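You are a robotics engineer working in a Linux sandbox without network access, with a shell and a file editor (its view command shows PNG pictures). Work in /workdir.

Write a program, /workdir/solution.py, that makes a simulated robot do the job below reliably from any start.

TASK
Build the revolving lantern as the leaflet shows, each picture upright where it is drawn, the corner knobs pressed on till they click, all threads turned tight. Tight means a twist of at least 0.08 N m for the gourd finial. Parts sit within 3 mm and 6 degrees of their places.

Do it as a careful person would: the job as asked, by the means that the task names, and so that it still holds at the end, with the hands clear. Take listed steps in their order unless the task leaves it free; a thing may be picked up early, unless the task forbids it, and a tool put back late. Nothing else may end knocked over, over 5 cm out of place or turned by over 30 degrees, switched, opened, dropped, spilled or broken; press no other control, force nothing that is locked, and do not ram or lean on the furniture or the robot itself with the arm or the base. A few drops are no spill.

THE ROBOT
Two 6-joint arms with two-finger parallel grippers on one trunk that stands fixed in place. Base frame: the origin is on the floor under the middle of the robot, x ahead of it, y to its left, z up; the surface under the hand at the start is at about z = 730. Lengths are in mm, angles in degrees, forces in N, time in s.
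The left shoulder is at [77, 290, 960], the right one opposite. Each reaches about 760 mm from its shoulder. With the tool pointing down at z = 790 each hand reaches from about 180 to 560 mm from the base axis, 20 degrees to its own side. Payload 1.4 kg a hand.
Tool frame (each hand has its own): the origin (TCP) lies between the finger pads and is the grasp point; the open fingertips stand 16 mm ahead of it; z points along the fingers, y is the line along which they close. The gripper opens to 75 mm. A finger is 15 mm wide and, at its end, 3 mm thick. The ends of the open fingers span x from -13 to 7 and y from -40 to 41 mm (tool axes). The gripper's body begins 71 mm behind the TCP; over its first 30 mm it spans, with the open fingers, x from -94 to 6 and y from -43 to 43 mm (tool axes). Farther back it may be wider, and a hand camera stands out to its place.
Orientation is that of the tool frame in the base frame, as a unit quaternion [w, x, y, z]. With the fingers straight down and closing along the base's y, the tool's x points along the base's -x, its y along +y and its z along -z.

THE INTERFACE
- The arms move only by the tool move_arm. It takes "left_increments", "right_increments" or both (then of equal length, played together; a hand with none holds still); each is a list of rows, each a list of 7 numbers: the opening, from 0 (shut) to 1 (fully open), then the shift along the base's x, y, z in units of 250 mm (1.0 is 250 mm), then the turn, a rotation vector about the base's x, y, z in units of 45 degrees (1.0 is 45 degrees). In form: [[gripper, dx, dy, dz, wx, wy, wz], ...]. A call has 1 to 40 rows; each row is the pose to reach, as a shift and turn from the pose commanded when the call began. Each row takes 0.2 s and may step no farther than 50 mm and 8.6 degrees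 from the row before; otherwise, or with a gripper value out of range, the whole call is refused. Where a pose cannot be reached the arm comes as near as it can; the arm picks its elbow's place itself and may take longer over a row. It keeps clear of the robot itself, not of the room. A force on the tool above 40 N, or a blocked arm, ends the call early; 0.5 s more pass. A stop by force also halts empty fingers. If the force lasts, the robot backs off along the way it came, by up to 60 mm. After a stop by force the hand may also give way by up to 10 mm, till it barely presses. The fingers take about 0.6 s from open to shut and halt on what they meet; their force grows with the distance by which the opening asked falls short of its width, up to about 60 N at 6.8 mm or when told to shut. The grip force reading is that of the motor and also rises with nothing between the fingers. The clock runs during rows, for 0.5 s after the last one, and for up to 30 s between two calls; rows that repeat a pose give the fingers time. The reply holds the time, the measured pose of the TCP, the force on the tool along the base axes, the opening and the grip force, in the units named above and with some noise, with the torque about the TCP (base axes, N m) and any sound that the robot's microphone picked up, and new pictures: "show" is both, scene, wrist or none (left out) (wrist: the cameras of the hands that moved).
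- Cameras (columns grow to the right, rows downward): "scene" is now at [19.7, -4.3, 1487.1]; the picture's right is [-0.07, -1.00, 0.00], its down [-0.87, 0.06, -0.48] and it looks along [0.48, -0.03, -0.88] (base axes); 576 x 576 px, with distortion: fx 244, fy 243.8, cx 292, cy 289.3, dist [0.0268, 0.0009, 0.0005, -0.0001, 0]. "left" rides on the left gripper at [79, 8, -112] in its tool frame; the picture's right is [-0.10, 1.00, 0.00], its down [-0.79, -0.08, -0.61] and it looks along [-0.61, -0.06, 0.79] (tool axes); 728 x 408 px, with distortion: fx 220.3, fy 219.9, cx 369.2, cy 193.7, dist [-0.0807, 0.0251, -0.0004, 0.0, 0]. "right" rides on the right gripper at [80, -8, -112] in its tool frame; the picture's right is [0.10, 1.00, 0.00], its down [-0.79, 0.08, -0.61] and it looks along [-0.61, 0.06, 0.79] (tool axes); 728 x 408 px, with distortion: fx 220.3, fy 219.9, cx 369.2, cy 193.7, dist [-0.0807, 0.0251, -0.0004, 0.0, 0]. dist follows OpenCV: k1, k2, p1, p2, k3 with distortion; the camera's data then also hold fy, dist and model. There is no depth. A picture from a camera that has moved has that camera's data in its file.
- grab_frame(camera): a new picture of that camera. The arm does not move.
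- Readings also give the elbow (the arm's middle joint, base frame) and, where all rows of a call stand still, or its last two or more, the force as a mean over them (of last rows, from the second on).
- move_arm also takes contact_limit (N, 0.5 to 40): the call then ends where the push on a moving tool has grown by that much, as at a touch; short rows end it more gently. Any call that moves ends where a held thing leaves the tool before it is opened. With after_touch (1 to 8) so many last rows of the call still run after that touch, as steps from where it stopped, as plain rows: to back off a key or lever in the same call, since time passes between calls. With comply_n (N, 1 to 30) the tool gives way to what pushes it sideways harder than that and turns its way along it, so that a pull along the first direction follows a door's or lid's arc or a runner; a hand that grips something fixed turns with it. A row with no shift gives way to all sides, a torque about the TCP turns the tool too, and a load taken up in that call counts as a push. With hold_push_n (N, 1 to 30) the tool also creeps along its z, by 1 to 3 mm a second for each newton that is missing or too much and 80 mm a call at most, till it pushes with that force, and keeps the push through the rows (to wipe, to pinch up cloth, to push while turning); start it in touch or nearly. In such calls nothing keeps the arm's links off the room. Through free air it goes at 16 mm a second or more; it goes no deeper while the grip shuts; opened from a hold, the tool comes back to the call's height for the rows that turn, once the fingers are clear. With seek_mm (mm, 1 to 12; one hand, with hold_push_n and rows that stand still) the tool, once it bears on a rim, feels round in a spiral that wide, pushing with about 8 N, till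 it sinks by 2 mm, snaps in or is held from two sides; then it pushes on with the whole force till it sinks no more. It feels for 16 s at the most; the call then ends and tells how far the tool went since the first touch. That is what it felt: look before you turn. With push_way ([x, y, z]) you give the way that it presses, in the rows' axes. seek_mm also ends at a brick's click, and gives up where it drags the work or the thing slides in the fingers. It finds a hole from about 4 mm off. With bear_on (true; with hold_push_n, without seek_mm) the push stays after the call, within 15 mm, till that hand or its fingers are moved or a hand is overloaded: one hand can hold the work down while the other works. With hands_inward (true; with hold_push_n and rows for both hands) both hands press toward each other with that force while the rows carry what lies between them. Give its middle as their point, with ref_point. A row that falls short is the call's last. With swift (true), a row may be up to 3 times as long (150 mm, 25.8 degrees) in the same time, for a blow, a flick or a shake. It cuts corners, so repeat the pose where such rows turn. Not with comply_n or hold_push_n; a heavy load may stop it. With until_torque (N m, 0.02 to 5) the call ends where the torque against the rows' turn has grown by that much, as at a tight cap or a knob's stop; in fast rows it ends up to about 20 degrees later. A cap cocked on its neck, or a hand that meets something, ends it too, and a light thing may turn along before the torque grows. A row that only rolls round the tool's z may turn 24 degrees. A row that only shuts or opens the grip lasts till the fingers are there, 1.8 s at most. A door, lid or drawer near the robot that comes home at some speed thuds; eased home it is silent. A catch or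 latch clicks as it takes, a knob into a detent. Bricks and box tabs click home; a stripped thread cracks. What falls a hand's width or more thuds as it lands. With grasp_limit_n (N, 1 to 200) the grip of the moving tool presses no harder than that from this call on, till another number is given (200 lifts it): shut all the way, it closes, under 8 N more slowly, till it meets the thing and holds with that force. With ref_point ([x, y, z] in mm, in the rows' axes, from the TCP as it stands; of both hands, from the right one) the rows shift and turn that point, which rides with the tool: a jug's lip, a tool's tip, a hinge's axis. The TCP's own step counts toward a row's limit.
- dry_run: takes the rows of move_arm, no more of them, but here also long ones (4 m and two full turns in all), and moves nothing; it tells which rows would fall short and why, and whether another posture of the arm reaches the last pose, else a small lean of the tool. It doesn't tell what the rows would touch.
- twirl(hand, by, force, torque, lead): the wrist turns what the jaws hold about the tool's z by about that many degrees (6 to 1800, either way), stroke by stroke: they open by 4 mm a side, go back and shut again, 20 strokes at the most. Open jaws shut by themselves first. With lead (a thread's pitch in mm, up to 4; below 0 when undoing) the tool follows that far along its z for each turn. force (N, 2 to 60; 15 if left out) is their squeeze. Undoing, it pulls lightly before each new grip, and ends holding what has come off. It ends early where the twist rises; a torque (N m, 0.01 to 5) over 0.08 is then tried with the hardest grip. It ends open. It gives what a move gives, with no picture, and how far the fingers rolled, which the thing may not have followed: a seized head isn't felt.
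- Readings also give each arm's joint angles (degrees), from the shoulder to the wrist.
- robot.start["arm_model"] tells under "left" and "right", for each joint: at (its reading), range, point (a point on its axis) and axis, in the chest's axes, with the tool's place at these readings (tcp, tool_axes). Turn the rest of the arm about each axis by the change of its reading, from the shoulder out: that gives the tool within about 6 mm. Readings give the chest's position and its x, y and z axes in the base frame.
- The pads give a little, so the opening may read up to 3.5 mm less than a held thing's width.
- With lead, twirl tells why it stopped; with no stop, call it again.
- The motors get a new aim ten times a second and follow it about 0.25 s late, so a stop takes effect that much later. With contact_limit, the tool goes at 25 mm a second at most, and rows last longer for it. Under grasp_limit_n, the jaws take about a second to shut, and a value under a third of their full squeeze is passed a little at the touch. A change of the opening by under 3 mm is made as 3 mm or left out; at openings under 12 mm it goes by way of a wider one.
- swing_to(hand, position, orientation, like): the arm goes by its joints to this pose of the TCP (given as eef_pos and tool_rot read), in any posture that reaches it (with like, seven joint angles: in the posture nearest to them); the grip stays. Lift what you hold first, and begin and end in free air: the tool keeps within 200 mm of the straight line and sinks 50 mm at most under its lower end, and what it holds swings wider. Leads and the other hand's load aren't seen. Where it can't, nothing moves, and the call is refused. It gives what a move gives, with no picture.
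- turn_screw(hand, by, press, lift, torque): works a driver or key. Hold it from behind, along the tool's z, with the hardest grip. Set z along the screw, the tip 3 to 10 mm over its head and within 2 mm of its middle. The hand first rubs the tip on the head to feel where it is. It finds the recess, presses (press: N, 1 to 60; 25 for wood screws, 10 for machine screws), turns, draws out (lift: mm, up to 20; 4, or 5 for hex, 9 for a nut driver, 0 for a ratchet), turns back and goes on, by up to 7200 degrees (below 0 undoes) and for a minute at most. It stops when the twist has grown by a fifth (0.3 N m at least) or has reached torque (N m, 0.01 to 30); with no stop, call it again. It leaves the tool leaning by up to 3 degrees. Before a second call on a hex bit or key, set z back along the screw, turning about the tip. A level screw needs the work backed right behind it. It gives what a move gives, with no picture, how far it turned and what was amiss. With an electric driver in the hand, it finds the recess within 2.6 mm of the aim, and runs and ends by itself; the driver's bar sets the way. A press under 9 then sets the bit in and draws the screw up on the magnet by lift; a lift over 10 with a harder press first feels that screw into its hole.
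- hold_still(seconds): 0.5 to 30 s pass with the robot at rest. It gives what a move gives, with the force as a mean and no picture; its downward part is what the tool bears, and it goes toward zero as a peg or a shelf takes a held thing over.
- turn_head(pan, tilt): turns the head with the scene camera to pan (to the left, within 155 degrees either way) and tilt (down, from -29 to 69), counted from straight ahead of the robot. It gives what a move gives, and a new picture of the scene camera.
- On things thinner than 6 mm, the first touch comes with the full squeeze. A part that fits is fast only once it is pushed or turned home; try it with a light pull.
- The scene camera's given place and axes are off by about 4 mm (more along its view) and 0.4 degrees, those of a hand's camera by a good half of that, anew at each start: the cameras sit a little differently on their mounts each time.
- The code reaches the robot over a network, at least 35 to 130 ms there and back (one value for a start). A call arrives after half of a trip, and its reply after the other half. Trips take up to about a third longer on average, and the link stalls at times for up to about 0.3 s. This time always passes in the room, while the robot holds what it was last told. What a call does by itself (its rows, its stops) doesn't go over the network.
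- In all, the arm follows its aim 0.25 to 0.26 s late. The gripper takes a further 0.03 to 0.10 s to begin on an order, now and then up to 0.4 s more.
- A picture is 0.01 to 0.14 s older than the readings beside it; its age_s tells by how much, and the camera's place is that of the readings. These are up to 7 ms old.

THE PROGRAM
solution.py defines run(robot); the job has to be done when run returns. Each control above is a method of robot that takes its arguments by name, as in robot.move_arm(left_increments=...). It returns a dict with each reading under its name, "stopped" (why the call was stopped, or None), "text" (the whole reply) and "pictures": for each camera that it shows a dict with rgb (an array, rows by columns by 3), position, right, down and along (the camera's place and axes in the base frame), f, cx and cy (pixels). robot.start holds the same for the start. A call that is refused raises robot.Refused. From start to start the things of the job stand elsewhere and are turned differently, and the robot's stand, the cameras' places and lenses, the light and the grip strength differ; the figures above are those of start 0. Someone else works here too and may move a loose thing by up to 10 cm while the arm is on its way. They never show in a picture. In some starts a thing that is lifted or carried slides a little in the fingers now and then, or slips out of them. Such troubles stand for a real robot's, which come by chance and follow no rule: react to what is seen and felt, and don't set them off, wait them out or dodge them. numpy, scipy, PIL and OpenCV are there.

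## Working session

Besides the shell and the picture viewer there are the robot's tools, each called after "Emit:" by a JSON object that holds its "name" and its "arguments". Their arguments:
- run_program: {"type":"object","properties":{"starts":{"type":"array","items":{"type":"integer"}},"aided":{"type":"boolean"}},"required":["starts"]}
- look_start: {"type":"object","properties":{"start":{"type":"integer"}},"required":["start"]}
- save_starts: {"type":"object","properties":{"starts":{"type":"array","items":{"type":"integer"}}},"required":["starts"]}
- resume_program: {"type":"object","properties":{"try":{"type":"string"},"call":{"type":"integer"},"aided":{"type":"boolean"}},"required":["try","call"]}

Start 0 reads:
t: 0.0
left_eef_pos: [305.2, 128.6, 955.1]
left_tool_rot: [-0.002, 0.006, 1.0, -0.007]
left_ft_force: [0.2, -0.3, -0.3]
left_ft_torque: [-0.01, -0.01, -0.01]
left_gripper_width: 75.0
left_gripper_force: 0.1
left_joint angles: [30.4, 14.1, 0.0, 94.4, 71.3, 89.2, 29.6]
left_elbow: [133.2, 257.1, 1216.1]
right_eef_pos: [397.7, -301.2, 952.6]
right_tool_rot: [0.001, -0.002, 1.0, 0.005]
right_ft_force: [-1.0, 0.2, -1.1]
right_ft_torque: [0.0, 0.01, 0.02]
right_gripper_width: 75.0
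right_gripper_force: 0.1
right_joint angles: [-0.4, 24.4, 0.0, 81.0, 74.5, 89.4, -0.6]
right_elbow: [189.0, -301.0, 1200.1]
chest position: [0.0, -0.2, 959.9]
chest axes: [[1.0, 0.0, 0.0], [0.0, 1.0, 0.0], [0.0, 0.0, 1.0]]
head pan, tilt: [-3.7, 61.2]
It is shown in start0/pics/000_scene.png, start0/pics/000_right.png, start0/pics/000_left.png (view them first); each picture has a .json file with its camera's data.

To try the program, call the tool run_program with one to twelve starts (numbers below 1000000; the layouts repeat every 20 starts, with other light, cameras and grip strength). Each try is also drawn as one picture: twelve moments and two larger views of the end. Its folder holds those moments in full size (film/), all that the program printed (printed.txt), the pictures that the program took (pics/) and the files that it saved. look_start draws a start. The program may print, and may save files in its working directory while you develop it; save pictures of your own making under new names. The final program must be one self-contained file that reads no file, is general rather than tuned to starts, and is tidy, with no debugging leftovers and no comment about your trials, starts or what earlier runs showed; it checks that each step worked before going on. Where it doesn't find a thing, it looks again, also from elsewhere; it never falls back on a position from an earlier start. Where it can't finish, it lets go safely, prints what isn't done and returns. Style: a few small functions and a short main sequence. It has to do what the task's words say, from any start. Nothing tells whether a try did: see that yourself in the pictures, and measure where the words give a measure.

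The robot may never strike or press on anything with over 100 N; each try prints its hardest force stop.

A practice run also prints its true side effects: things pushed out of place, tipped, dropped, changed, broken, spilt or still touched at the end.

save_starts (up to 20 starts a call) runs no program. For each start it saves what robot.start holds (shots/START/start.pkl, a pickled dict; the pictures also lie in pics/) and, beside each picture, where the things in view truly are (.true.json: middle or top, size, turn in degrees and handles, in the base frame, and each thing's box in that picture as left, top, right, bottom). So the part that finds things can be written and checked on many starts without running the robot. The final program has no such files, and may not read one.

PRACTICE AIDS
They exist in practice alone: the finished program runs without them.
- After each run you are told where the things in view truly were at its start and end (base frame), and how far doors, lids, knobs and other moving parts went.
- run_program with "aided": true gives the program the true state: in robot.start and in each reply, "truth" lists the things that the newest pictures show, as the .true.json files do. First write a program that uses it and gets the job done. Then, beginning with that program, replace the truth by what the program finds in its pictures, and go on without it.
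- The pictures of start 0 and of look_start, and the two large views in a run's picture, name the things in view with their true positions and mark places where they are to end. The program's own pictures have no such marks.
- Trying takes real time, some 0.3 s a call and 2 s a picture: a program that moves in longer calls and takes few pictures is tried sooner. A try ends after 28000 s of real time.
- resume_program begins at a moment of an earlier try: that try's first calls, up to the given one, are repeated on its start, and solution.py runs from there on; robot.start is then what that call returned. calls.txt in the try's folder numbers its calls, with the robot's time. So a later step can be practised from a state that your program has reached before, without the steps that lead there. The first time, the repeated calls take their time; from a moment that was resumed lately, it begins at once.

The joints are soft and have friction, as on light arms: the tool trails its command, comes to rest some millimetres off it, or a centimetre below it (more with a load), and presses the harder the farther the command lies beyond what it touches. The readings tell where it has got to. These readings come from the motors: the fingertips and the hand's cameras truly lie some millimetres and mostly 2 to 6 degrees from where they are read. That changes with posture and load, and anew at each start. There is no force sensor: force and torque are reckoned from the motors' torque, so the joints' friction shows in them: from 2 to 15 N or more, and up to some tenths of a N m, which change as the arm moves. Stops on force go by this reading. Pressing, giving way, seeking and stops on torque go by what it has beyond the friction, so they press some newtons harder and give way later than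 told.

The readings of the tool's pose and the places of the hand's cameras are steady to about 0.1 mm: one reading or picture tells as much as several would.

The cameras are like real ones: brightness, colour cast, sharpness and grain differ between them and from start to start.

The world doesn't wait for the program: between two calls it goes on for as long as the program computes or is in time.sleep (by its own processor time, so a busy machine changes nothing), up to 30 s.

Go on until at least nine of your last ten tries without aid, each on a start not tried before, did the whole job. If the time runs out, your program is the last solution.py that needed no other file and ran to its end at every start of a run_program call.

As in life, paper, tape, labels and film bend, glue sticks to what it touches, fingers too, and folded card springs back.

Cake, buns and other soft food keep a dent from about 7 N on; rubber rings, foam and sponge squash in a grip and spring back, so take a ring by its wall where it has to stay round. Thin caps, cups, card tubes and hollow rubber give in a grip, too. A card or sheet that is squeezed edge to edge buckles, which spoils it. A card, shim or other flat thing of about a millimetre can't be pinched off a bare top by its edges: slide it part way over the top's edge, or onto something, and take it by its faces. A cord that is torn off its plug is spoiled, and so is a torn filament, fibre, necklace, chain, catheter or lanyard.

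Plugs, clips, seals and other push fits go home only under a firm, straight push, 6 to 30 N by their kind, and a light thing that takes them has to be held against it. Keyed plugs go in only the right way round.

```bash
cd /workdir; ls -laR . | head -100; cat start0/pics/*.json
```

```text
.:
total 16
drwxr-xr-x  4 agent agent 4096 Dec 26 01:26 .
drwxr-xr-x 22 root  root  4096 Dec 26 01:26 ..
drwxr-xr-x  2 agent agent 4096 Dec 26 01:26 pics
drwxr-xr-x  3 agent agent 4096 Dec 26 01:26 start0

./pics:
total 8
drwxr-xr-x 2 agent agent 4096 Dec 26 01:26 .
drwxr-xr-x 4 agent agent 4096 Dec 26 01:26 ..

./start0:
total 12
drwxr-xr-x 3 agent agent 4096 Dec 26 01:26 .
drwxr-xr-x 4 agent agent 4096 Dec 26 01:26 ..
drwxr-xr-x 2 agent agent 4096 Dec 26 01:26 pics

./start0/pics:
total 1432
drwxr-xr-x 2 agent agent   4096 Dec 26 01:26 .
drwxr-xr-x 3 agent agent   4096 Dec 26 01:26 ..
-rw-r--r-- 1 agent agent    273 Jan  1  1970 000_left.json
-rw-r--r-- 1 agent agent 485160 Jan  1  1970 000_left.png
-rw-r--r-- 1 agent agent    272 Jan  1  1970 000_right.json
-rw-r--r-- 1 agent agent 427956 Jan  1  1970 000_right.png
-rw-r--r-- 1 agent agent    273 Jan  1  1970 000_scene.json
-rw-r--r-- 1 agent agent 528341 Jan  1  1970 000_scene.png
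{"position": [225.1, 138.1, 1067.6], "right": [0.1078, 0.9941, -0.012], "down": [0.7888, -0.0783, 0.6097], "along": [0.6051, -0.0752, -0.7927], "f": 220.3, "cx": 369.2, "cy": 193.7, "fy": 219.9, "dist": [-0.0807, 0.0251, -0.0004, 0.0, 0], "model": "radial", "age_s": 0.021}{"position": [317.9, -309.7, 1064.6], "right": [-0.1029, 0.9947, 0.012], "down": [0.7859, 0.0738, 0.6139], "along": [0.6097, 0.0726, -0.7893], "f": 220.3, "cx": 369.2, "cy": 193.7, "fy": 219.9, "dist": [-0.0807, 0.0251, -0.0004, 0.0, 0], "model": "radial", "age_s": 0.041}{"position": [19.7, -4.3, 1487.1], "right": [-0.0654, -0.9979, 0.0], "down": [-0.8745, 0.0573, -0.4817], "along": [0.4806, -0.0315, -0.8764], "f": 244.0, "cx": 292.0, "cy": 289.3, "fy": 243.8, "dist": [0.0268, 0.0009, 0.0005, -0.0001, 0], "model": "radial", "age_s": 0.021}
```

View /workdir/start0/pics/000_scene.png

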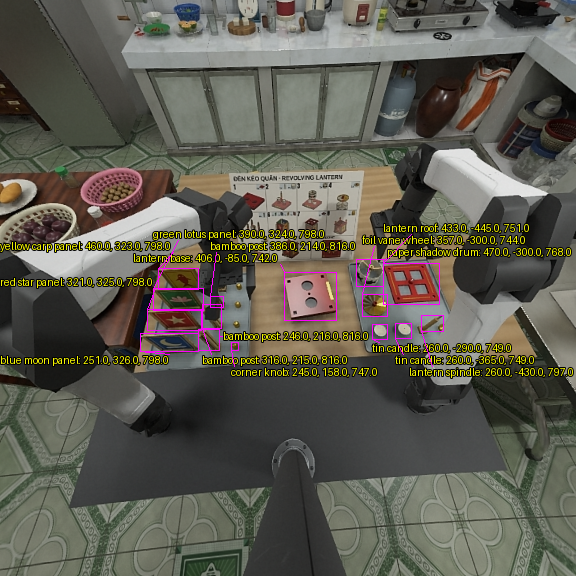

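View /workdir/start0/pics/000_right.png

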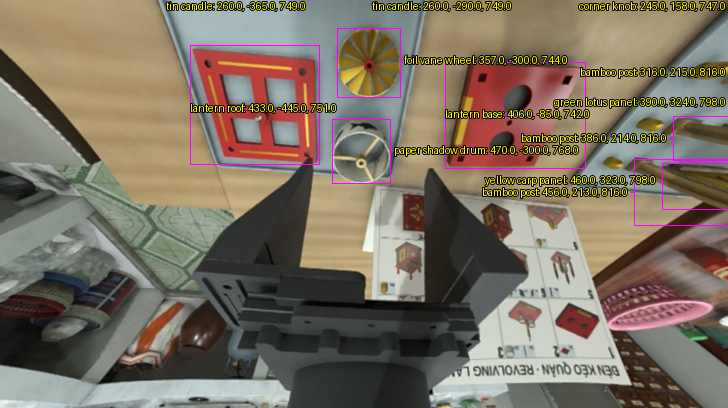

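View /workdir/start0/pics/000_left.png

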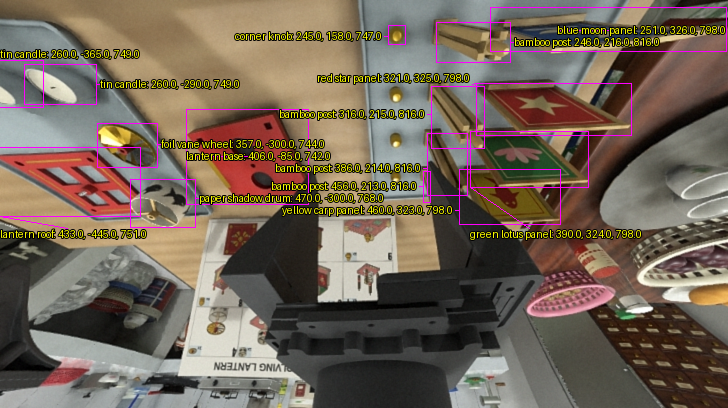

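Emit:
{"name": "save_starts", "arguments": {"starts": [0,1,2,3,4,5,6,7,8,9,10,11,12,13,14,15,16,17,18,19]}}

```text
shots/0: start.pkl, pics/000_scene.true.json, pics/000_right.true.json, pics/000_left.true.json
shots/1: start.pkl, pics/000_scene.true.json, pics/000_right.true.json, pics/000_left.true.json
shots/2: start.pkl, pics/000_scene.true.json, pics/000_right.true.json, pics/000_left.true.json
shots/3: start.pkl, pics/000_scene.true.json, pics/000_right.true.json, pics/000_left.true.json
shots/4: start.pkl, pics/000_scene.true.json, pics/000_right.true.json, pics/000_left.true.json
shots/5: start.pkl, pics/000_scene.true.json, pics/000_right.true.json, pics/000_left.true.json
shots/6: start.pkl, pics/000_scene.true.json, pics/000_right.true.json, pics/000_left.true.json
shots/7: start.pkl, pics/000_scene.true.json, pics/000_right.true.json, pics/000_left.true.json
shots/8: start.pkl, pics/000_scene.true.json, pics/000_right.true.json, pics/000_left.true.json
shots/9: start.pkl, pics/000_scene.true.json, pics/000_right.true.json, pics/000_left.true.json
shots/10: start.pkl, pics/000_scene.true.json, pics/000_right.true.json, pics/000_left.true.json
shots/11: start.pkl, pics/000_scene.true.json, pics/000_right.true.json, pics/000_left.true.json
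shots/12: start.pkl, pics/000_scene.true.json, pics/000_right.true.json, pics/000_left.true.json
shots/13: start.pkl, pics/000_scene.true.json, pics/000_right.true.json, pics/000_left.true.json
shots/14: start.pkl, pics/000_scene.true.json, pics/000_right.true.json, pics/000_left.true.json
shots/15: start.pkl, pics/000_scene.true.json, pics/000_right.true.json, pics/000_left.true.json
shots/16: start.pkl, pics/000_scene.true.json, pics/000_right.true.json, pics/000_left.true.json
shots/17: start.pkl, pics/000_scene.true.json, pics/000_right.true.json, pics/000_left.true.json
shots/18: start.pkl, pics/000_scene.true.json, pics/000_right.true.json, pics/000_left.true.json
shots/19: start.pkl, pics/000_scene.true.json, pics/000_right.true.json, pics/000_left.true.json
```

Emit:
{"name": "look_start", "arguments": {"start": 1}}

```text
t: 0.0
left_eef_pos: [354.1, 171.4, 954.6]
left_tool_rot: [0.0, 0.004, 1.0, -0.006]
left_ft_force: [-0.7, 0.2, 0.5]
left_ft_torque: [-0.03, -0.01, -0.05]
left_gripper_width: 75.0
left_gripper_force: 0.0
left_joint angles: [20.6, 19.7, 0.0, 87.1, 72.9, 89.3, 20.0]
left_elbow: [161.9, 262.0, 1209.1]
right_eef_pos: [397.2, -299.6, 952.4]
right_tool_rot: [-0.001, -0.009, 1.0, -0.005]
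right_ft_force: [-1.1, 0.0, 0.8]
right_ft_torque: [0.02, -0.02, 0.02]
right_gripper_width: 75.0
right_gripper_force: 0.1
right_joint angles: [0.4, 24.4, 0.0, 81.1, 74.5, 90.6, -0.6]
right_elbow: [189.0, -299.2, 1200.0]
chest position: [-0.1, -0.1, 960.0]
chest axes: [[1.0, 0.0, 0.0], [0.0, 1.0, 0.0], [0.0, 0.0, 1.0]]
head pan, tilt: [-6.5, 62.2]
pictures: runs/002_start1/pics/000_scene.png, runs/002_start1/pics/000_right.png, runs/002_start1/pics/000_left.png
```

```bash
cd /workdir; ls -R shots/0 runs; for f in shots/0/pics/*.true.json; do echo $f; cat $f; echo; done; python3 -c "
import pickle
d=pickle.load(open('shots/0/start.pkl','rb'))
for k,v in d.items():
    if k=='pictures':
        for c,p in v.items(): print(c,{a:(b if a!='rgb' else b.shape) for a,b in p.items()})
    else: print(k,repr(v))
"; nproc; free -g; python3 -V; pip list 2>/dev/null
```

```text
runs:
002_start1

runs/002_start1:
pics

runs/002_start1/pics:
000_left.json
000_left.png
000_right.json
000_right.png
000_scene.json
000_scene.png

shots/0:
pics
start.pkl

shots/0/pics:
000_left.json
000_left.png
000_left.true.json
000_right.json
000_right.png
000_right.true.json
000_scene.json
000_scene.png
000_scene.true.json
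shots/0/pics/000_left.true.json
{"time_s": 0.0, "things": [{"name": "lantern base", "centre": [406.0, -85.0, 742.0], "size": [150.0, 150.0, 24.0], "yaw": 6.0, "tilt": 0, "foot_top_z": [730.0, 754.0], "box": [186, 109, 308, 204]}, {"name": "bamboo post", "centre": [246.0, 216.0, 816.0], "size": [18.0, 18.0, 160.0], "yaw": -91.0, "tilt": 0, "foot_top_z": [736.0, 896.0], "box": [436, 22, 510, 62]}, {"name": "bamboo post", "centre": [316.0, 215.0, 816.0], "size": [18.0, 18.0, 160.0], "yaw": -91.0, "tilt": 0, "foot_top_z": [736.0, 896.0], "box": [431, 86, 484, 148]}, {"name": "bamboo post", "centre": [386.0, 214.0, 816.0], "size": [18.0, 18.0, 160.0], "yaw": -91.0, "tilt": 0, "foot_top_z": [736.0, 896.0], "box": [427, 133, 467, 195]}, {"name": "bamboo post", "centre": [456.0, 213.0, 816.0], "size": [18.0, 18.0, 160.0], "yaw": -91.0, "tilt": 0, "foot_top_z": [736.0, 896.0], "box": [423, 171, 430, 202]}, {"name": "red star panel", "centre": [321.0, 325.0, 798.0], "size": [109.0, 3.0, 124.0], "yaw": -91.0, "tilt": 3, "foot_top_z": [736.0, 860.0], "box": [476, 83, 631, 135]}, {"name": "yellow carp panel", "centre": [460.0, 323.0, 798.0], "size": [109.0, 3.0, 124.0], "yaw": -91.0, "tilt": 2, "foot_top_z": [736.0, 860.0], "box": [459, 169, 560, 224]}, {"name": "blue moon panel", "centre": [251.0, 326.0, 798.0], "size": [109.0, 3.0, 124.0], "yaw": -91.0, "tilt": 3, "foot_top_z": [736.0, 860.0], "box": [490, 7, 726, 51]}, {"name": "green lotus panel", "centre": [390.0, 324.0, 798.0], "size": [109.0, 3.0, 124.0], "yaw": -91.0, "tilt": 3, "foot_top_z": [736.0, 860.0], "box": [470, 131, 588, 187]}, {"name": "tin candle", "centre": [260.0, -290.0, 749.0], "size": [38.0, 38.0, 26.0], "yaw": -90.0, "tilt": 0, "foot_top_z": [736.0, 762.0], "box": [24, 64, 96, 104]}, {"name": "tin candle", "centre":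 [260.0, -365.0, 749.0], "size": [38.0, 38.0, 26.0], "yaw": -90.0, "tilt": 0, "foot_top_z": [736.0, 762.0], "box": [-59, 60, 43, 107]}, {"name": "lantern spindle", "centre": [260.0, -430.0, 797.0], "size": [12.0, 12.0, 122.0], "yaw": -90.0, "tilt": 0, "foot_top_z": [736.0, 858.0]}, {"name": "paper shadow drum", "centre": [470.0, -300.0, 768.0], "size": [81.0, 81.0, 64.0], "yaw": -90.0, "tilt": 0, "foot_top_z": [736.0, 800.0], "box": [130, 179, 195, 227]}, {"name": "foil vane wheel", "centre": [357.0, -300.0, 744.0], "size": [80.0, 80.0, 17.0], "yaw": -90.0, "tilt": 0, "foot_top_z": [736.0, 753.0], "box": [97, 123, 157, 167]}, {"name": "lantern roof", "centre": [433.0, -445.0, 751.0], "size": [150.0, 150.0, 30.0], "yaw": -90.0, "tilt": 0, "foot_top_z": [736.0, 766.0], "box": [-6, 147, 140, 216]}, {"name": "corner knob", "centre": [245.0, 158.0, 747.0], "size": [18.0, 18.0, 23.0], "yaw": -91.0, "tilt": 0, "foot_top_z": [736.0, 759.0], "box": [388, 25, 405, 44]}]}
shots/0/pics/000_right.true.json
{"time_s": 0.0, "things": [{"name": "lantern base", "centre": [406.0, -85.0, 742.0], "size": [150.0, 150.0, 24.0], "yaw": 6.0, "tilt": 0, "foot_top_z": [730.0, 754.0], "box": [445, 62, 585, 168]}, {"name": "bamboo post", "centre": [246.0, 216.0, 816.0], "size": [18.0, 18.0, 160.0], "yaw": -91.0, "tilt": 0, "foot_top_z": [736.0, 896.0]}, {"name": "bamboo post", "centre": [316.0, 215.0, 816.0], "size": [18.0, 18.0, 160.0], "yaw": -91.0, "tilt": 0, "foot_top_z": [736.0, 896.0], "box": [742, 57, 804, 86]}, {"name": "bamboo post", "centre": [386.0, 214.0, 816.0], "size": [18.0, 18.0, 160.0], "yaw": -91.0, "tilt": 0, "foot_top_z": [736.0, 896.0], "box": [673, 116, 794, 160]}, {"name": "bamboo post", "centre": [456.0, 213.0, 816.0], "size": [18.0, 18.0, 160.0], "yaw": -91.0, "tilt": 0, "foot_top_z":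 [736.0, 896.0], "box": [634, 159, 790, 225]}, {"name": "red star panel", "centre": [321.0, 325.0, 798.0], "size": [109.0, 3.0, 124.0], "yaw": -91.0, "tilt": 3, "foot_top_z": [736.0, 860.0]}, {"name": "yellow carp panel", "centre": [460.0, 323.0, 798.0], "size": [109.0, 3.0, 124.0], "yaw": -91.0, "tilt": 2, "foot_top_z": [736.0, 860.0], "box": [662, 163, 790, 209]}, {"name": "blue moon panel", "centre": [251.0, 326.0, 798.0], "size": [109.0, 3.0, 124.0], "yaw": -91.0, "tilt": 3, "foot_top_z": [736.0, 860.0]}, {"name": "green lotus panel", "centre": [390.0, 324.0, 798.0], "size": [109.0, 3.0, 124.0], "yaw": -91.0, "tilt": 3, "foot_top_z": [736.0, 860.0], "box": [759, 129, 793, 137]}, {"name": "tin candle", "centre": [260.0, -290.0, 749.0], "size": [38.0, 38.0, 26.0], "yaw": -90.0, "tilt": 0, "foot_top_z": [736.0, 762.0], "box": [372, -23, 404, -10]}, {"name": "tin candle", "centre": [260.0, -365.0, 749.0], "size": [38.0, 38.0, 26.0], "yaw": -90.0, "tilt": 0, "foot_top_z": [736.0, 762.0], "box": [312, -23, 327, -21]}, {"name": "lantern spindle", "centre": [260.0, -430.0, 797.0], "size": [12.0, 12.0, 122.0], "yaw": -90.0, "tilt": 0, "foot_top_z": [736.0, 858.0]}, {"name": "paper shadow drum", "centre": [470.0, -300.0, 768.0], "size": [81.0, 81.0, 64.0], "yaw": -90.0, "tilt": 0, "foot_top_z": [736.0, 800.0], "box": [332, 119, 390, 183]}, {"name": "foil vane wheel", "centre": [357.0, -300.0, 744.0], "size": [80.0, 80.0, 17.0], "yaw": -90.0, "tilt": 0, "foot_top_z": [736.0, 753.0], "box": [337, 28, 400, 97]}, {"name": "lantern roof", "centre": [433.0, -445.0, 751.0], "size": [150.0, 150.0, 30.0], "yaw": -90.0, "tilt": 0, "foot_top_z": [736.0, 766.0], "box": [190, 45, 319, 164]}, {"name": "corner knob", "centre": [245.0, 158.0, 747.0], "size": [18.0, 18.0, 23.0], "yaw": -91.0,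 "tilt": 0, "foot_top_z": [736.0, 759.0], "box": [787, -38, 832, -4]}]}
shots/0/pics/000_scene.true.json
{"time_s": 0.0, "things": [{"name": "lantern base", "centre": [406.0, -85.0, 742.0], "size": [150.0, 150.0, 24.0], "yaw": 6.0, "tilt": 0, "foot_top_z": [730.0, 754.0], "box": [284, 272, 336, 320]}, {"name": "bamboo post", "centre": [246.0, 216.0, 816.0], "size": [18.0, 18.0, 160.0], "yaw": -91.0, "tilt": 0, "foot_top_z": [736.0, 896.0], "box": [198, 329, 219, 350]}, {"name": "bamboo post", "centre": [316.0, 215.0, 816.0], "size": [18.0, 18.0, 160.0], "yaw": -91.0, "tilt": 0, "foot_top_z": [736.0, 896.0], "box": [202, 304, 221, 328]}, {"name": "bamboo post", "centre": [386.0, 214.0, 816.0], "size": [18.0, 18.0, 160.0], "yaw": -91.0, "tilt": 0, "foot_top_z": [736.0, 896.0], "box": [210, 296, 223, 307]}, {"name": "bamboo post", "centre": [456.0, 213.0, 816.0], "size": [18.0, 18.0, 160.0], "yaw": -91.0, "tilt": 0, "foot_top_z": [736.0, 896.0]}, {"name": "red star panel", "centre": [321.0, 325.0, 798.0], "size": [109.0, 3.0, 124.0], "yaw": -91.0, "tilt": 3, "foot_top_z": [736.0, 860.0], "box": [147, 309, 201, 330]}, {"name": "yellow carp panel", "centre": [460.0, 323.0, 798.0], "size": [109.0, 3.0, 124.0], "yaw": -91.0, "tilt": 2, "foot_top_z": [736.0, 860.0], "box": [158, 268, 198, 289]}, {"name": "blue moon panel", "centre": [251.0, 326.0, 798.0], "size": [109.0, 3.0, 124.0], "yaw": -91.0, "tilt": 3, "foot_top_z": [736.0, 860.0], "box": [140, 333, 198, 351]}, {"name": "green lotus panel", "centre": [390.0, 324.0, 798.0], "size": [109.0, 3.0, 124.0], "yaw": -91.0, "tilt": 3, "foot_top_z": [736.0, 860.0], "box": [153, 288, 203, 310]}, {"name": "tin candle", "centre": [260.0, -290.0, 749.0], "size": [38.0, 38.0, 26.0], "yaw": -90.0, "tilt": 0, "foot_top_z": [736.0, 762.0],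 "box": [372, 324, 387, 339]}, {"name": "tin candle", "centre": [260.0, -365.0, 749.0], "size": [38.0, 38.0, 26.0], "yaw": -90.0, "tilt": 0, "foot_top_z": [736.0, 762.0], "box": [395, 323, 411, 338]}, {"name": "lantern spindle", "centre": [260.0, -430.0, 797.0], "size": [12.0, 12.0, 122.0], "yaw": -90.0, "tilt": 0, "foot_top_z": [736.0, 858.0], "box": [421, 315, 443, 331]}, {"name": "paper shadow drum", "centre": [470.0, -300.0, 768.0], "size": [81.0, 81.0, 64.0], "yaw": -90.0, "tilt": 0, "foot_top_z": [736.0, 800.0], "box": [356, 259, 383, 286]}, {"name": "foil vane wheel", "centre": [357.0, -300.0, 744.0], "size": [80.0, 80.0, 17.0], "yaw": -90.0, "tilt": 0, "foot_top_z": [736.0, 753.0], "box": [362, 294, 387, 316]}, {"name": "lantern roof", "centre": [433.0, -445.0, 751.0], "size": [150.0, 150.0, 30.0], "yaw": -90.0, "tilt": 0, "foot_top_z": [736.0, 766.0], "box": [383, 263, 439, 304]}, {"name": "corner knob", "centre": [245.0, 158.0, 747.0], "size": [18.0, 18.0, 23.0], "yaw": -91.0, "tilt": 0, "foot_top_z": [736.0, 759.0], "box": [231, 342, 238, 350]}]}
stopped None
text 't: 0.0\nleft_eef_pos: [305.2, 128.6, 955.1]\nleft_tool_rot: [-0.002, 0.006, 1.0, -0.007]\nleft_ft_force: [0.2, -0.3, -0.3]\nleft_ft_torque: [-0.01, -0.01, -0.01]\nleft_gripper_width: 75.0\nleft_gripper_force: 0.1\nleft_joint angles: [30.4, 14.1, 0.0, 94.4, 71.3, 89.2, 29.6]\nleft_elbow: [133.2, 257.1, 1216.1]\nright_eef_pos: [397.7, -301.2, 952.6]\nright_tool_rot: [0.001, -0.002, 1.0, 0.005]\nright_ft_force: [-1.0, 0.2, -1.1]\nright_ft_torque: [0.0, 0.01, 0.02]\nright_gripper_width: 75.0\nright_gripper_force: 0.1\nright_joint angles: [-0.4, 24.4, 0.0, 81.0, 74.5, 89.4, -0.6]\nright_elbow: [189.0, -301.0, 1200.1]\nchest position: [0.0, -0.2, 959.9]\nchest axes: [[1.0, 0.0, 0.0], [0.0, 1.0, 0.0], [0.0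, 0.0, 1.0]]\nhead pan, tilt: [-3.7, 61.2]'
t 0.0
left_eef_pos [305.2, 128.6, 955.1]
left_tool_rot [-0.002, 0.006, 1.0, -0.007]
left_ft_force [0.2, -0.3, -0.3]
left_ft_torque [-0.01, -0.01, -0.01]
left_gripper_width 75.0
left_gripper_force 0.1
left_joint angles [30.4, 14.1, 0.0, 94.4, 71.3, 89.2, 29.6]
left_elbow [133.2, 257.1, 1216.1]
right_eef_pos [397.7, -301.2, 952.6]
right_tool_rot [0.001, -0.002, 1.0, 0.005]
right_ft_force [-1.0, 0.2, -1.1]
right_ft_torque [0.0, 0.01, 0.02]
right_gripper_width 75.0
right_gripper_force 0.1
right_joint angles [-0.4, 24.4, 0.0, 81.0, 74.5, 89.4, -0.6]
right_elbow [189.0, -301.0, 1200.1]
chest position [0.0, -0.2, 959.9]
chest axes [[1.0, 0.0, 0.0], [0.0, 1.0, 0.0], [0.0, 0.0, 1.0]]
head pan, tilt [-3.7, 61.2]
scene {'position': array([  19.7,   -4.3, 1487.1]), 'right': array([-0.0654, -0.9979,  0.    ]), 'down': array([-0.8745,  0.0573, -0.4817]), 'along': array([ 0.4806, -0.0315, -0.8764]), 'f': 244.0, 'cx': 292.0, 'cy': 289.3, 'fy': 243.8, 'dist': array([ 0.0268,  0.0009,  0.0005, -0.0001,  0.    ]), 'model': 'radial', 'age_s': 0.021, 'rgb': (576, 576, 3)}
right {'position': array([ 317.9, -309.7, 1064.6]), 'right': array([-0.1029,  0.9947,  0.012 ]), 'down': array([0.7859, 0.0738, 0.6139]), 'along': array([ 0.6097,  0.0726, -0.7893]), 'f': 220.3, 'cx': 369.2, 'cy': 193.7, 'fy': 219.9, 'dist': array([-0.0807,  0.0251, -0.0004,  0.    ,  0.    ]), 'model': 'radial', 'age_s': 0.041, 'rgb': (408, 728, 3)}
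left {'position': array([ 225.1,  138.1, 1067.6]), 'right': array([ 0.1078,  0.9941, -0.012 ]), 'down': array([ 0.7888, -0.0783,  0.6097]), 'along': array([ 0.6051, -0.0752, -0.7927]), 'f': 220.3, 'cx': 369.2, 'cy': 193.7, 'fy': 219.9, 'dist': array([-0.0807,  0.0251, -0.0004,  0.    ,  0.    ]), 'model': 'radial', 'age_s': 0.021, 'rgb': (408, 728, 3)}
arm_model {'left': {'at': [30.36, 14.13, 0.0, 94.41, 71.31, 89.22, 29.64], 'range': [[-148.0, 173.0], [-88.0, 118.0], [0.0, 0.0], [2.0, 175.0], [-88.0, 88.0], [2.0, 178.0], [-118.0, 118.0]], 'point': [[60.0, 300.0, -40.9], [77.2, 289.9, 0.0], [77.2, 289.9, 0.0], [132.8, 257.3, 256.0], [349.7, 130.2, 235.0], [384.0, 110.2, 161.2], [349.8, 129.7, 125.7]], 'axis': [[0.0, 0.0, -1.0], [0.5055, 0.8629, 0.0], [0.0, 0.0, 0.0], [0.5055, 0.8629, 0.0], [0.5055, 0.8629, 0.0], [0.8629, -0.5055, 0.0028], [0.0045, 0.0132, 0.9999]], 'slides': [False, False, False, False, False, False, False], 'tcp': [305.2, 128.5, -5.0], 'tool_axes': [[-0.9999, 0.0127, 0.0043], [0.0126, 0.9998, -0.0132], [-0.0045, -0.0132, -0.9999]]}, 'right': {'at': [-0.4, 24.41, 0.0, 81.02, 74.49, 89.39, -0.58], 'range': [[-148.0, 173.0], [-88.0, 118.0], [0.0, 0.0], [2.0, 175.0], [-88.0, 88.0], [2.0, 178.0], [-118.0, 118.0]], 'point': [[60.0, -300.0, -40.9], [80.0, -300.1, 0.0], [80.0, -300.1, 0.0], [189.1, -300.9, 240.4], [441.2, -302.7, 233.0], [480.8, -303.0, 159.1], [441.4, -302.3, 123.7]], 'axis': [[0.0, 0.0, 1.0], [0.007, 1.0, 0.0], [0.0, 0.0, 0.0], [0.007, 1.0, 0.0], [0.007, 1.0, 0.0], [-1.0, 0.007, -0.0013], [0.0014, 0.0106, -0.9999]], 'slides': [False, False, False, False, False, False, False], 'tcp': [397.6, -301.0, -7.3], 'tool_axes': [[-1.0, -0.0032, -0.0014], [-0.0032, 0.9999, 0.0106], [0.0014, 0.0106, -0.9999]]}}
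2
               total        used        free      shared  buff/cache   available
Mem:               3           0           3           0           0           3
Swap:              0           0           0
Python 3.13.15
```

View /workdir/runs/002_start1/pics/000_scene.png

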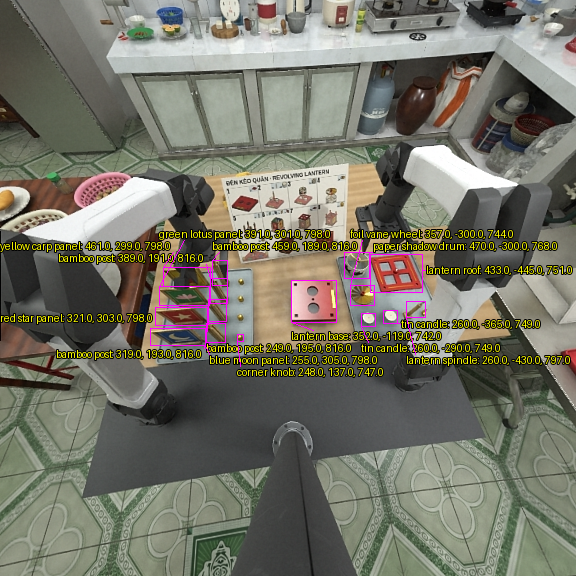

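```bash
cd /workdir; cat > tab.py <<'E'
import json,glob,pickle
for s in range(20):
    seen={}
    for c in ['scene','left','right']:
        for t in json.load(open(f'shots/{s}/pics/000_{c}.true.json'))['things']:
            seen[(t['name'],tuple(t['centre']))]=t
    d=pickle.load(open(f'shots/{s}/start.pkl','rb'))
    print('==',s,d['left_eef_pos'],d['right_eef_pos'],d['chest position'],d['head pan, tilt'])
    print('; '.join(f"{k[0].split()[-2][:4]}.{k[0].split()[-1][:4]} {[int(x) for x in k[1]]} {int(t['yaw'])}/{t['tilt']}" for k,t in sorted(seen.items())))
E
python3 tab.py
python3 -c "
import cv2
im=cv2.imread('shots/0/pics/000_scene.png')
c=im[150:370,120:470]
cv2.imwrite('/tmp/a.png',cv2.resize(c,None,fx=4,fy=4,interpolation=cv2.INTER_CUBIC))
"; python3 -c "import cv2,scipy,numpy;print(cv2.__version__,scipy.__version__,numpy.__version__)"
```

```text
== 0 [305.2, 128.6, 955.1] [397.7, -301.2, 952.6] [0.0, -0.2, 959.9] [-3.7, 61.2]
bamb.post [246, 216, 816] -91/0; bamb.post [316, 215, 816] -91/0; bamb.post [386, 214, 816] -91/0; bamb.post [456, 213, 816] -91/0; moon.pane [251, 326, 798] -91/3; corn.knob [245, 158, 747] -91/0; vane.whee [357, -300, 744] -90/0; lotu.pane [390, 324, 798] -91/3; lant.base [406, -85, 742] 6/0; lant.roof [433, -445, 751] -90/0; lant.spin [260, -430, 797] -90/0; shad.drum [470, -300, 768] -90/0; star.pane [321, 325, 798] -91/3; tin.cand [260, -365, 749] -90/0; tin.cand [260, -290, 749] -90/0; carp.pane [460, 323, 798] -91/2
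== 1 [354.1, 171.4, 954.6] [397.2, -299.6, 952.4] [-0.1, -0.1, 960.0] [-6.5, 62.2]
bamb.post [249, 195, 816] -92/0; bamb.post [319, 193, 816] -92/0; bamb.post [389, 191, 816] -92/0; bamb.post [459, 189, 816] -92/0; moon.pane [255, 305, 798] -92/2; corn.knob [248, 137, 747] -92/0; vane.whee [357, -300, 744] -90/0; lotu.pane [391, 301, 798] -92/2; lant.base [352, -119, 742] -6/0; lant.roof [433, -445, 751] -90/0; lant.spin [260, -430, 797] -90/0; shad.drum [470, -300, 768] -90/0; star.pane [321, 303, 798] -92/2; tin.cand [260, -365, 749] -90/0; tin.cand [260, -290, 749] -90/0; carp.pane [461, 299, 798] -92/2
== 2 [315.8, 103.0, 980.9] [341.3, -196.5, 953.7] [-0.1, 0.0, 959.9] [-9.4, 60.7]
bamb.post [295, 158, 816] -89/0; bamb.post [365, 159, 816] -89/0; bamb.post [435, 160, 816] -89/0; bamb.post [505, 161, 816] -89/0; moon.pane [292, 268, 798] -89/2; corn.knob [296, 100, 747] -89/0; vane.whee [407, -350, 744] -90/0; lotu.pane [432, 270, 798] -89/2; lant.base [377, -134, 742] -99/0; lant.roof [483, -495, 751] -90/0; lant.spin [310, -480, 797] -90/0; shad.drum [520, -350, 768] -90/0; star.pane [362, 269, 798] -89/2; tin.cand [310, -415, 749] -90/0; tin.cand [310, -340, 749] -90/0; carp.pane [502, 271, 798] -89/2
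== 3 [344.2, 192.0, 953.7] [313.2, -113.6, 954.2] [-0.2, 0.0, 960.0] [-3.1, 53.7]
bamb.post [357, 218, 816] -91/0; bamb.post [427, 216, 816] -91/0; bamb.post [497, 214, 816] -91/0; bamb.post [567, 212, 816] -91/0; moon.pane [357, 328, 798] -91/2; corn.knob [355, 160, 747] -91/0; vane.whee [457, -300, 744] -90/0; lotu.pane [497, 324, 798] -91/2; lant.base [521, -14, 742] 98/0; lant.roof [533, -445, 751] -90/0; lant.spin [360, -430, 797] -90/0; shad.drum [570, -300, 768] -90/0; star.pane [427, 326, 798] -91/2; tin.cand [360, -365, 749] -90/0; tin.cand [360, -290, 749] -90/0; carp.pane [567, 322, 798] -91/2
== 4 [279.0, 437.1, 954.0] [280.9, -179.9, 1014.6] [-0.0, 0.0, 960.1] [-17.0, 62.9]
bamb.post [308, 108, 816] -88/0; bamb.post [378, 111, 816] -88/0; bamb.post [448, 113, 816] -88/0; bamb.post [518, 115, 816] -88/0; moon.pane [302, 218, 798] -88/2; corn.knob [310, 50, 747] -88/0; vane.whee [407, -400, 744] -90/0; lotu.pane [442, 223, 798] -88/2; lant.base [370, -149, 742] 179/0; lant.roof [483, -545, 751] -90/0; lant.spin [310, -530, 797] -90/0; shad.drum [520, -400, 768] -90/0; star.pane [372, 221, 798] -88/2; tin.cand [310, -465, 749] -90/0; tin.cand [310, -390, 749] -90/0; carp.pane [512, 225, 798] -88/2
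== 5 [309.9, 537.6, 954.1] [300.9, -139.0, 988.0] [-0.1, 0.2, 960.1] [-4.2, 54.5]
bamb.post [397, 213, 816] -91/0; bamb.post [467, 212, 816] -91/0; bamb.post [537, 212, 816] -91/0; bamb.post [607, 211, 816] -91/0; moon.pane [396, 323, 798] -91/2; corn.knob [396, 155, 747] -91/0; vane.whee [507, -321, 744] -90/0; lotu.pane [536, 322, 798] -91/2; lant.base [566, -80, 742] 65/0; lant.roof [583, -466, 751] -90/0; lant.spin [410, -451, 797] -90/0; shad.drum [620, -321, 768] -90/0; star.pane [466, 323, 798] -91/2; tin.cand [410, -386, 749] -90/0; tin.cand [410, -311, 749] -90/0; carp.pane [606, 321, 798] -91/2
== 6 [315.0, 104.1, 954.6] [397.2, -300.5, 952.1] [0.0, -0.1, 960.0] [-12.2, 64.2]
bamb.post [206, 156, 816] -88/0; bamb.post [276, 158, 816] -88/0; bamb.post [346, 161, 816] -88/0; bamb.post [416, 163, 816] -88/0; moon.pane [200, 266, 798] -88/2; corn.knob [208, 98, 747] -88/0; corn.knob [278, 100, 747] -88/0; vane.whee [307, -350, 744] -90/0; lotu.pane [340, 270, 798] -88/2; lant.base [259, -152, 742] -154/0; lant.roof [383, -495, 751] -90/0; shad.drum [420, -350, 768] -90/0; star.pane [270, 268, 798] -88/2; tin.cand [210, -415, 749] -90/0; tin.cand [210, -340, 749] -90/0; carp.pane [410, 273, 798] -88/2
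== 7 [277.5, 436.7, 953.8] [297.0, -552.8, 955.8] [-0.1, -0.1, 959.9] [-15.2, 68.0]
bamb.post [342, 111, 816] -89/0; bamb.post [412, 113, 816] -89/0; bamb.post [482, 114, 816] -89/0; bamb.post [552, 116, 816] -89/0; moon.pane [338, 221, 798] -89/2; corn.knob [343, 53, 747] -89/0; vane.whee [452, -395, 744] -89/0; lotu.pane [478, 224, 798] -89/2; lant.base [505, -174, 742] -167/0; lant.roof [530, -539, 751] -89/0; lant.spin [357, -527, 797] -89/0; shad.drum [565, -393, 768] -89/0; star.pane [408, 223, 798] -89/2; tin.cand [354, -387, 749] -89/0; tin.cand [356, -462, 749] -89/0; carp.pane [548, 226, 798] -89/2
== 8 [321.1, 81.8, 956.0] [398.1, -299.5, 952.5] [-0.1, 0.0, 960.0] [-13.7, 65.0]
bamb.post [197, 145, 816] -90/0; bamb.post [267, 145, 816] -90/0; bamb.post [337, 145, 816] -90/0; bamb.post [407, 145, 816] -90/0; moon.pane [195, 255, 798] -90/2; corn.knob [197, 87, 747] -90/0; corn.knob [267, 87, 747] -90/0; vane.whee [304, -356, 744] -90/0; lotu.pane [335, 255, 798] -90/2; lant.base [340, -148, 742] 18/0; lant.roof [380, -501, 751] -90/0; shad.drum [417, -356, 768] -90/0; star.pane [265, 255, 798] -90/2; tin.cand [207, -422, 749] -90/0; tin.cand [207, -347, 749] -90/0; carp.pane [405, 255, 798] -90/2
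== 9 [328.9, 517.3, 955.9] [347.4, -184.4, 953.9] [-0.1, -0.1, 959.9] [-10.1, 59.4]
bamb.post [356, 141, 816] -88/0; bamb.post [426, 143, 816] -88/0; bamb.post [496, 146, 816] -88/0; bamb.post [566, 149, 816] -88/0; moon.pane [350, 250, 798] -88/2; corn.knob [358, 83, 747] -88/0; vane.whee [451, -342, 744] -88/0; lotu.pane [490, 256, 798] -88/2; lant.base [508, -109, 742] -15/0; lant.roof [532, -484, 751] -88/0; lant.spin [358, -475, 797] -88/0; shad.drum [564, -338, 768] -88/0; star.pane [420, 253, 798] -88/2; tin.cand [354, -335, 749] -88/0; tin.cand [356, -410, 749] -88/0; carp.pane [560, 258, 798] -88/2
== 10 [216.4, 505.8, 994.7] [292.1, -408.7, 950.7] [-0.2, 0.1, 960.1] [0.8, 61.2]
bamb.post [300, 268, 816] -87/0; bamb.post [370, 271, 816] -87/0; bamb.post [440, 275, 816] -87/0; bamb.post [510, 279, 816] -87/0; moon.pane [292, 377, 798] -87/2; corn.knob [303, 210, 747] -87/0; vane.whee [403, -250, 744] -89/0; lotu.pane [432, 385, 798] -87/2; lant.base [418, 12, 742] -136/0; lant.roof [483, -393, 751] -89/0; lant.spin [310, -382, 797] -89/0; shad.drum [516, -247, 768] -89/0; star.pane [362, 381, 798] -87/2; tin.cand [306, -242, 749] -89/0; tin.cand [308, -317, 749] -89/0; carp.pane [502, 389, 798] -87/2
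== 11 [267.1, 457.9, 1011.9] [255.8, -88.2, 1017.4] [0.1, 0.1, 960.0] [-11.4, 61.0]
bamb.post [303, 134, 816] -87/0; bamb.post [373, 137, 816] -87/0; bamb.post [443, 140, 816] -87/0; bamb.post [513, 143, 816] -87/0; moon.pane [296, 244, 798] -87/2; corn.knob [306, 76, 747] -87/0; vane.whee [397, -334, 744] -87/0; lotu.pane [436, 250, 798] -87/2; lant.base [468, -109, 742] 64/0; lant.roof [481, -475, 751] -87/0; lant.spin [307, -469, 797] -87/0; shad.drum [510, -328, 768] -87/0; star.pane [366, 247, 798] -87/2; tin.cand [300, -329, 749] -87/0; tin.cand [304, -404, 749] -87/0; carp.pane [506, 253, 798] -87/2
== 12 [309.4, 118.9, 984.4] [306.1, -302.0, 980.6] [0.1, 0.0, 959.9] [-11.4, 64.5]
bamb.post [242, 179, 816] -89/0; bamb.post [312, 181, 816] -89/0; bamb.post [382, 183, 816] -89/0; bamb.post [452, 185, 816] -89/0; moon.pane [236, 289, 798] -89/4; corn.knob [243, 121, 747] -89/0; vane.whee [353, -364, 744] -90/0; lotu.pane [379, 293, 798] -89/0; lant.base [401, -164, 742] 60/0; lant.roof [430, -508, 751] -90/0; lant.spin [256, -495, 797] -90/0; shad.drum [466, -363, 768] -90/0; star.pane [312, 291, 798] -89/3; tin.cand [255, -355, 749] -90/0; tin.cand [256, -430, 749] -90/0; carp.pane [451, 295, 798] -89/2
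== 13 [265.8, 579.2, 954.1] [293.0, -409.7, 950.9] [0.1, -0.2, 960.1] [4.8, 60.9]
bamb.post [390, 302, 816] -92/0; bamb.post [460, 300, 816] -92/0; bamb.post [530, 298, 816] -92/0; bamb.post [600, 296, 816] -92/0; moon.pane [392, 412, 798] -92/2; corn.knob [389, 244, 747] -92/0; vane.whee [507, -200, 744] -90/0; lotu.pane [532, 408, 798] -92/2; lant.base [519, 19, 742] -45/0; lant.roof [583, -345, 751] -90/0; lant.spin [410, -330, 797] -90/0; shad.drum [620, -200, 768] -90/0; star.pane [462, 410, 798] -92/2; tin.cand [410, -265, 749] -90/0; tin.cand [410, -190, 749] -90/0; carp.pane [602, 406, 798] -92/2
== 14 [307.1, 132.3, 991.1] [305.5, -301.0, 987.8] [0.1, -0.1, 960.0] [-7.7, 67.9]
bamb.post [255, 183, 816] -86/0; bamb.post [325, 188, 816] -86/0; bamb.post [395, 192, 816] -86/0; bamb.post [464, 197, 816] -86/0; moon.pane [251, 293, 798] -86/4; corn.knob [259, 125, 747] -86/0; vane.whee [352, -299, 744] -90/0; lotu.pane [390, 302, 798] -86/2; lant.base [435, -64, 742] 71/0; lant.roof [429, -444, 751] -90/0; lant.spin [256, -430, 797] -90/0; shad.drum [465, -299, 768] -90/0; star.pane [320, 298, 798] -86/2; tin.cand [255, -365, 749] -90/0; tin.cand [255, -290, 749] -90/0; carp.pane [459, 307, 798] -86/2
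== 15 [311.3, 113.1, 954.9] [295.7, -152.8, 1004.2] [0.1, 0.1, 959.9] [-15.6, 61.7]
bamb.post [305, 105, 816] -89/0; bamb.post [375, 106, 816] -89/0; bamb.post [445, 107, 816] -89/0; bamb.post [515, 107, 816] -89/0; moon.pane [302, 215, 798] -89/2; corn.knob [306, 47, 747] -89/0; vane.whee [406, -399, 744] -90/0; lotu.pane [442, 217, 798] -89/2; lant.base [459, -118, 742] 16/0; lant.roof [484, -543, 751] -90/0; lant.spin [310, -529, 797] -90/0; shad.drum [519, -398, 768] -90/0; star.pane [372, 216, 798] -89/2; tin.cand [309, -389, 749] -90/0; tin.cand [310, -464, 749] -90/0; carp.pane [512, 217, 798] -89/2
== 16 [353.7, 177.6, 953.9] [397.6, -299.1, 951.6] [-0.0, -0.1, 960.1] [-3.9, 63.7]
bamb.post [256, 200, 816] -87/0; bamb.post [326, 203, 816] -87/0; bamb.post [396, 206, 816] -87/0; bamb.post [466, 210, 816] -87/0; moon.pane [253, 310, 798] -87/2; corn.knob [259, 142, 747] -87/0; vane.whee [351, -252, 744] -89/0; lotu.pane [389, 316, 798] -87/2; lant.base [340, -36, 742] 132/0; lant.roof [429, -397, 751] -89/0; lant.spin [255, -383, 797] -89/0; shad.drum [464, -251, 768] -89/0; star.pane [319, 313, 798] -87/2; tin.cand [254, -243, 749] -89/0; tin.cand [255, -318, 749] -89/0; carp.pane [459, 319, 798] -87/2
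== 17 [297.0, 260.7, 991.7] [268.7, -41.4, 953.8] [-0.0, -0.0, 960.0] [4.7, 59.7]
bamb.post [295, 290, 816] -89/0; bamb.post [365, 291, 816] -89/0; bamb.post [435, 293, 816] -89/0; bamb.post [505, 295, 816] -89/0; moon.pane [290, 400, 798] -89/2; corn.knob [296, 232, 747] -89/0; vane.whee [407, -200, 744] -90/0; lotu.pane [430, 403, 798] -89/2; lant.base [462, -7, 742] -130/0; lant.roof [483, -345, 751] -90/0; lant.spin [310, -330, 797] -90/0; shad.drum [520, -200, 768] -90/0; star.pane [360, 401, 798] -89/2; tin.cand [310, -265, 749] -90/0; tin.cand [310, -190, 749] -90/0; carp.pane [500, 405, 798] -89/2
== 18 [248.2, 482.5, 978.7] [250.6, -102.8, 1018.6] [-0.1, 0.1, 960.0] [-4.1, 61.8]
bamb.post [355, 231, 816] -91/0; bamb.post [425, 231, 816] -91/0; bamb.post [495, 230, 816] -91/0; bamb.post [565, 229, 816] -91/0; moon.pane [354, 341, 798] -91/2; corn.knob [355, 173, 747] -91/0; vane.whee [458, -294, 744] -90/0; lotu.pane [494, 340, 798] -91/2; lant.base [484, -79, 742] 73/0; lant.roof [535, -438, 751] -90/0; lant.spin [362, -425, 797] -90/0; shad.drum [571, -293, 768] -90/0; star.pane [424, 341, 798] -91/2; tin.cand [361, -360, 749] -90/0; tin.cand [361, -285, 749] -90/0; carp.pane [564, 339, 798] -91/2
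== 19 [291.4, 163.8, 973.7] [325.3, -77.1, 954.1] [0.1, 0.1, 960.0] [-5.4, 60.6]
bamb.post [300, 185, 816] -88/0; bamb.post [370, 188, 816] -88/0; bamb.post [440, 190, 816] -88/0; bamb.post [510, 192, 816] -88/0; moon.pane [295, 295, 798] -88/2; corn.knob [302, 127, 747] -88/0; vane.whee [407, -300, 744] -90/0; lotu.pane [435, 300, 798] -88/2; lant.base [419, -56, 742] 34/0; lant.roof [483, -445, 751] -90/0; lant.spin [310, -430, 797] -90/0; shad.drum [520, -300, 768] -90/0; star.pane [365, 297, 798] -88/2; tin.cand [310, -365, 749] -90/0; tin.cand [310, -290, 749] -90/0; carp.pane [505, 302, 798] -88/2
4.12.0 1.16.1 2.3.5
```

View /tmp/a.png

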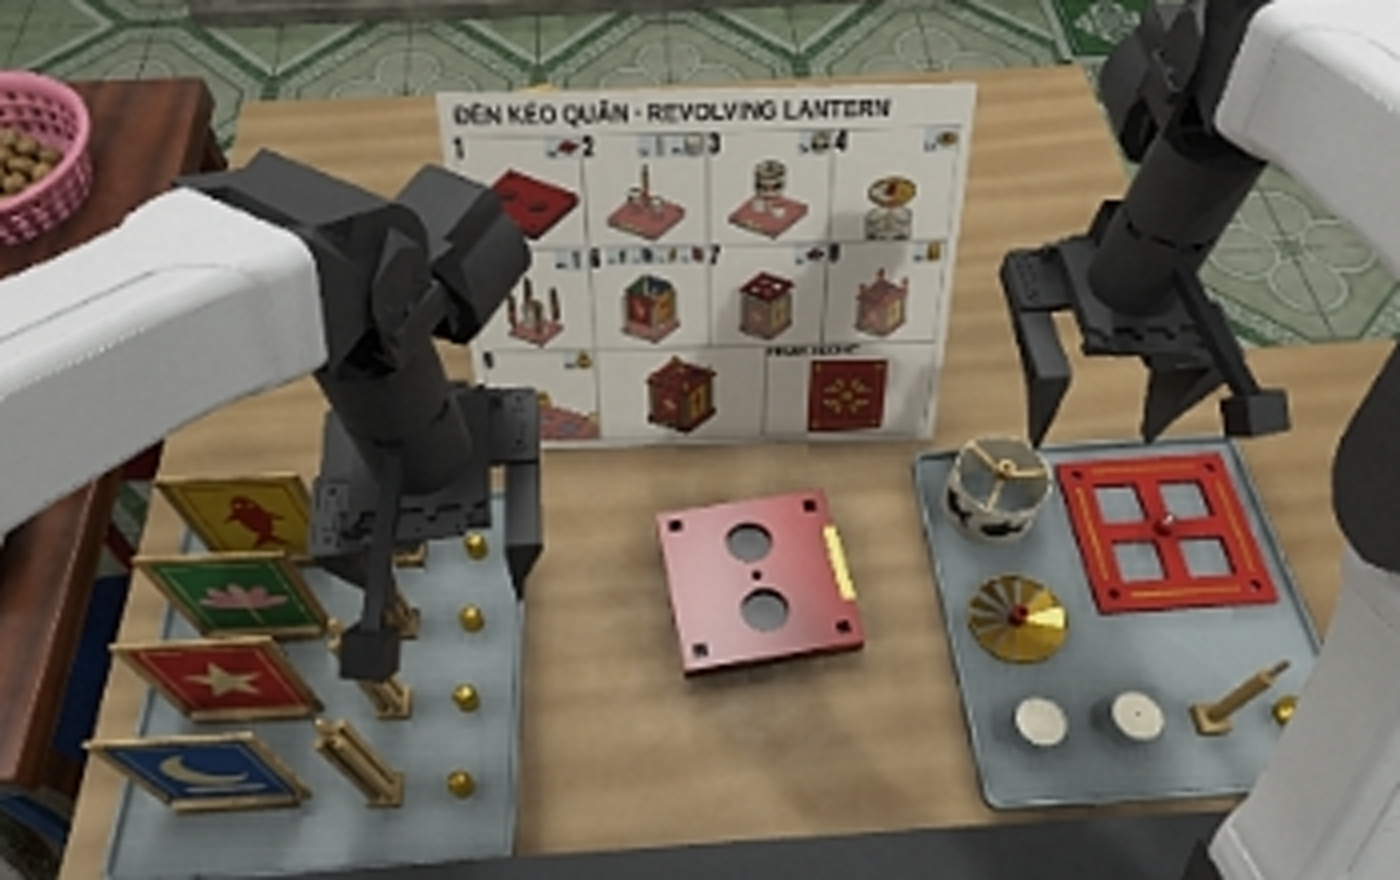

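```bash
mkdir -p /workdir/dev; cd /workdir/dev; cat > cam.py <<'E'
import numpy as np, cv2, json, pickle
def load(path):
    d=json.load(open(path.replace('.png','.json')))
    for k in ('position','right','down','along','dist'): d[k]=np.array(d[k],float)
    d['rgb']=cv2.imread(path)[:,:,::-1].copy()
    return d
def K(p): return np.array([[p['f'],0,p['cx']],[0,p['fy'],p['cy']],[0,0,1.]])
def Rc(p): return np.array([p['right'],p['down'],p['along']]).T
def ray(p,uv):
    n=cv2.undistortPointsIter(np.array(uv,float).reshape(-1,1,2),K(p),p['dist'],None,None,(3,50,1e-9)).reshape(-1,2)
    return np.c_[n,np.ones(len(n))]@Rc(p).T
def hit(p,uv,z):
    r=ray(p,uv); return p['position']+r*((z-p['position'][2])/r[:,2])[:,None]
def proj(p,X):
    X=(np.array(X,float).reshape(-1,3)-p['position'])@Rc(p)
    return cv2.projectPoints(X,np.zeros(3),np.zeros(3),K(p),p['dist'])[0].reshape(-1,2)
E
python3 -c "
from cam import *
p=load('../shots/0/pics/000_scene.png')
print(hit(p,[[255,262],[354,259.5]],730))
for z in (900,950,1000): print(hit(p,[[229.5,173.5],[364,171]],z))
import cv2
t=[]
for s in range(20):
    im=cv2.imread(f'../shots/{s}/pics/000_scene.png')
    t.append(im[130:370,110:480])
cv2.imwrite('/tmp/a.png',np.vstack([np.hstack(t[i*4:i*4+4]) for i in range(5)]))
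"
```

```text
[[ 561.28038867   99.96735676  730.        ]
 [ 548.18766832 -274.28919231  730.        ]]
[[ 842.37136518  172.21884114  900.        ]
 [ 823.69024622 -324.27037421  900.        ]]
[[ 772.30907892  157.18572573  950.        ]
 [ 755.21892565 -297.02029976  950.        ]]
[[ 702.24679267  142.15261032 1000.        ]
 [ 686.74760507 -269.77022531 1000.        ]]
```

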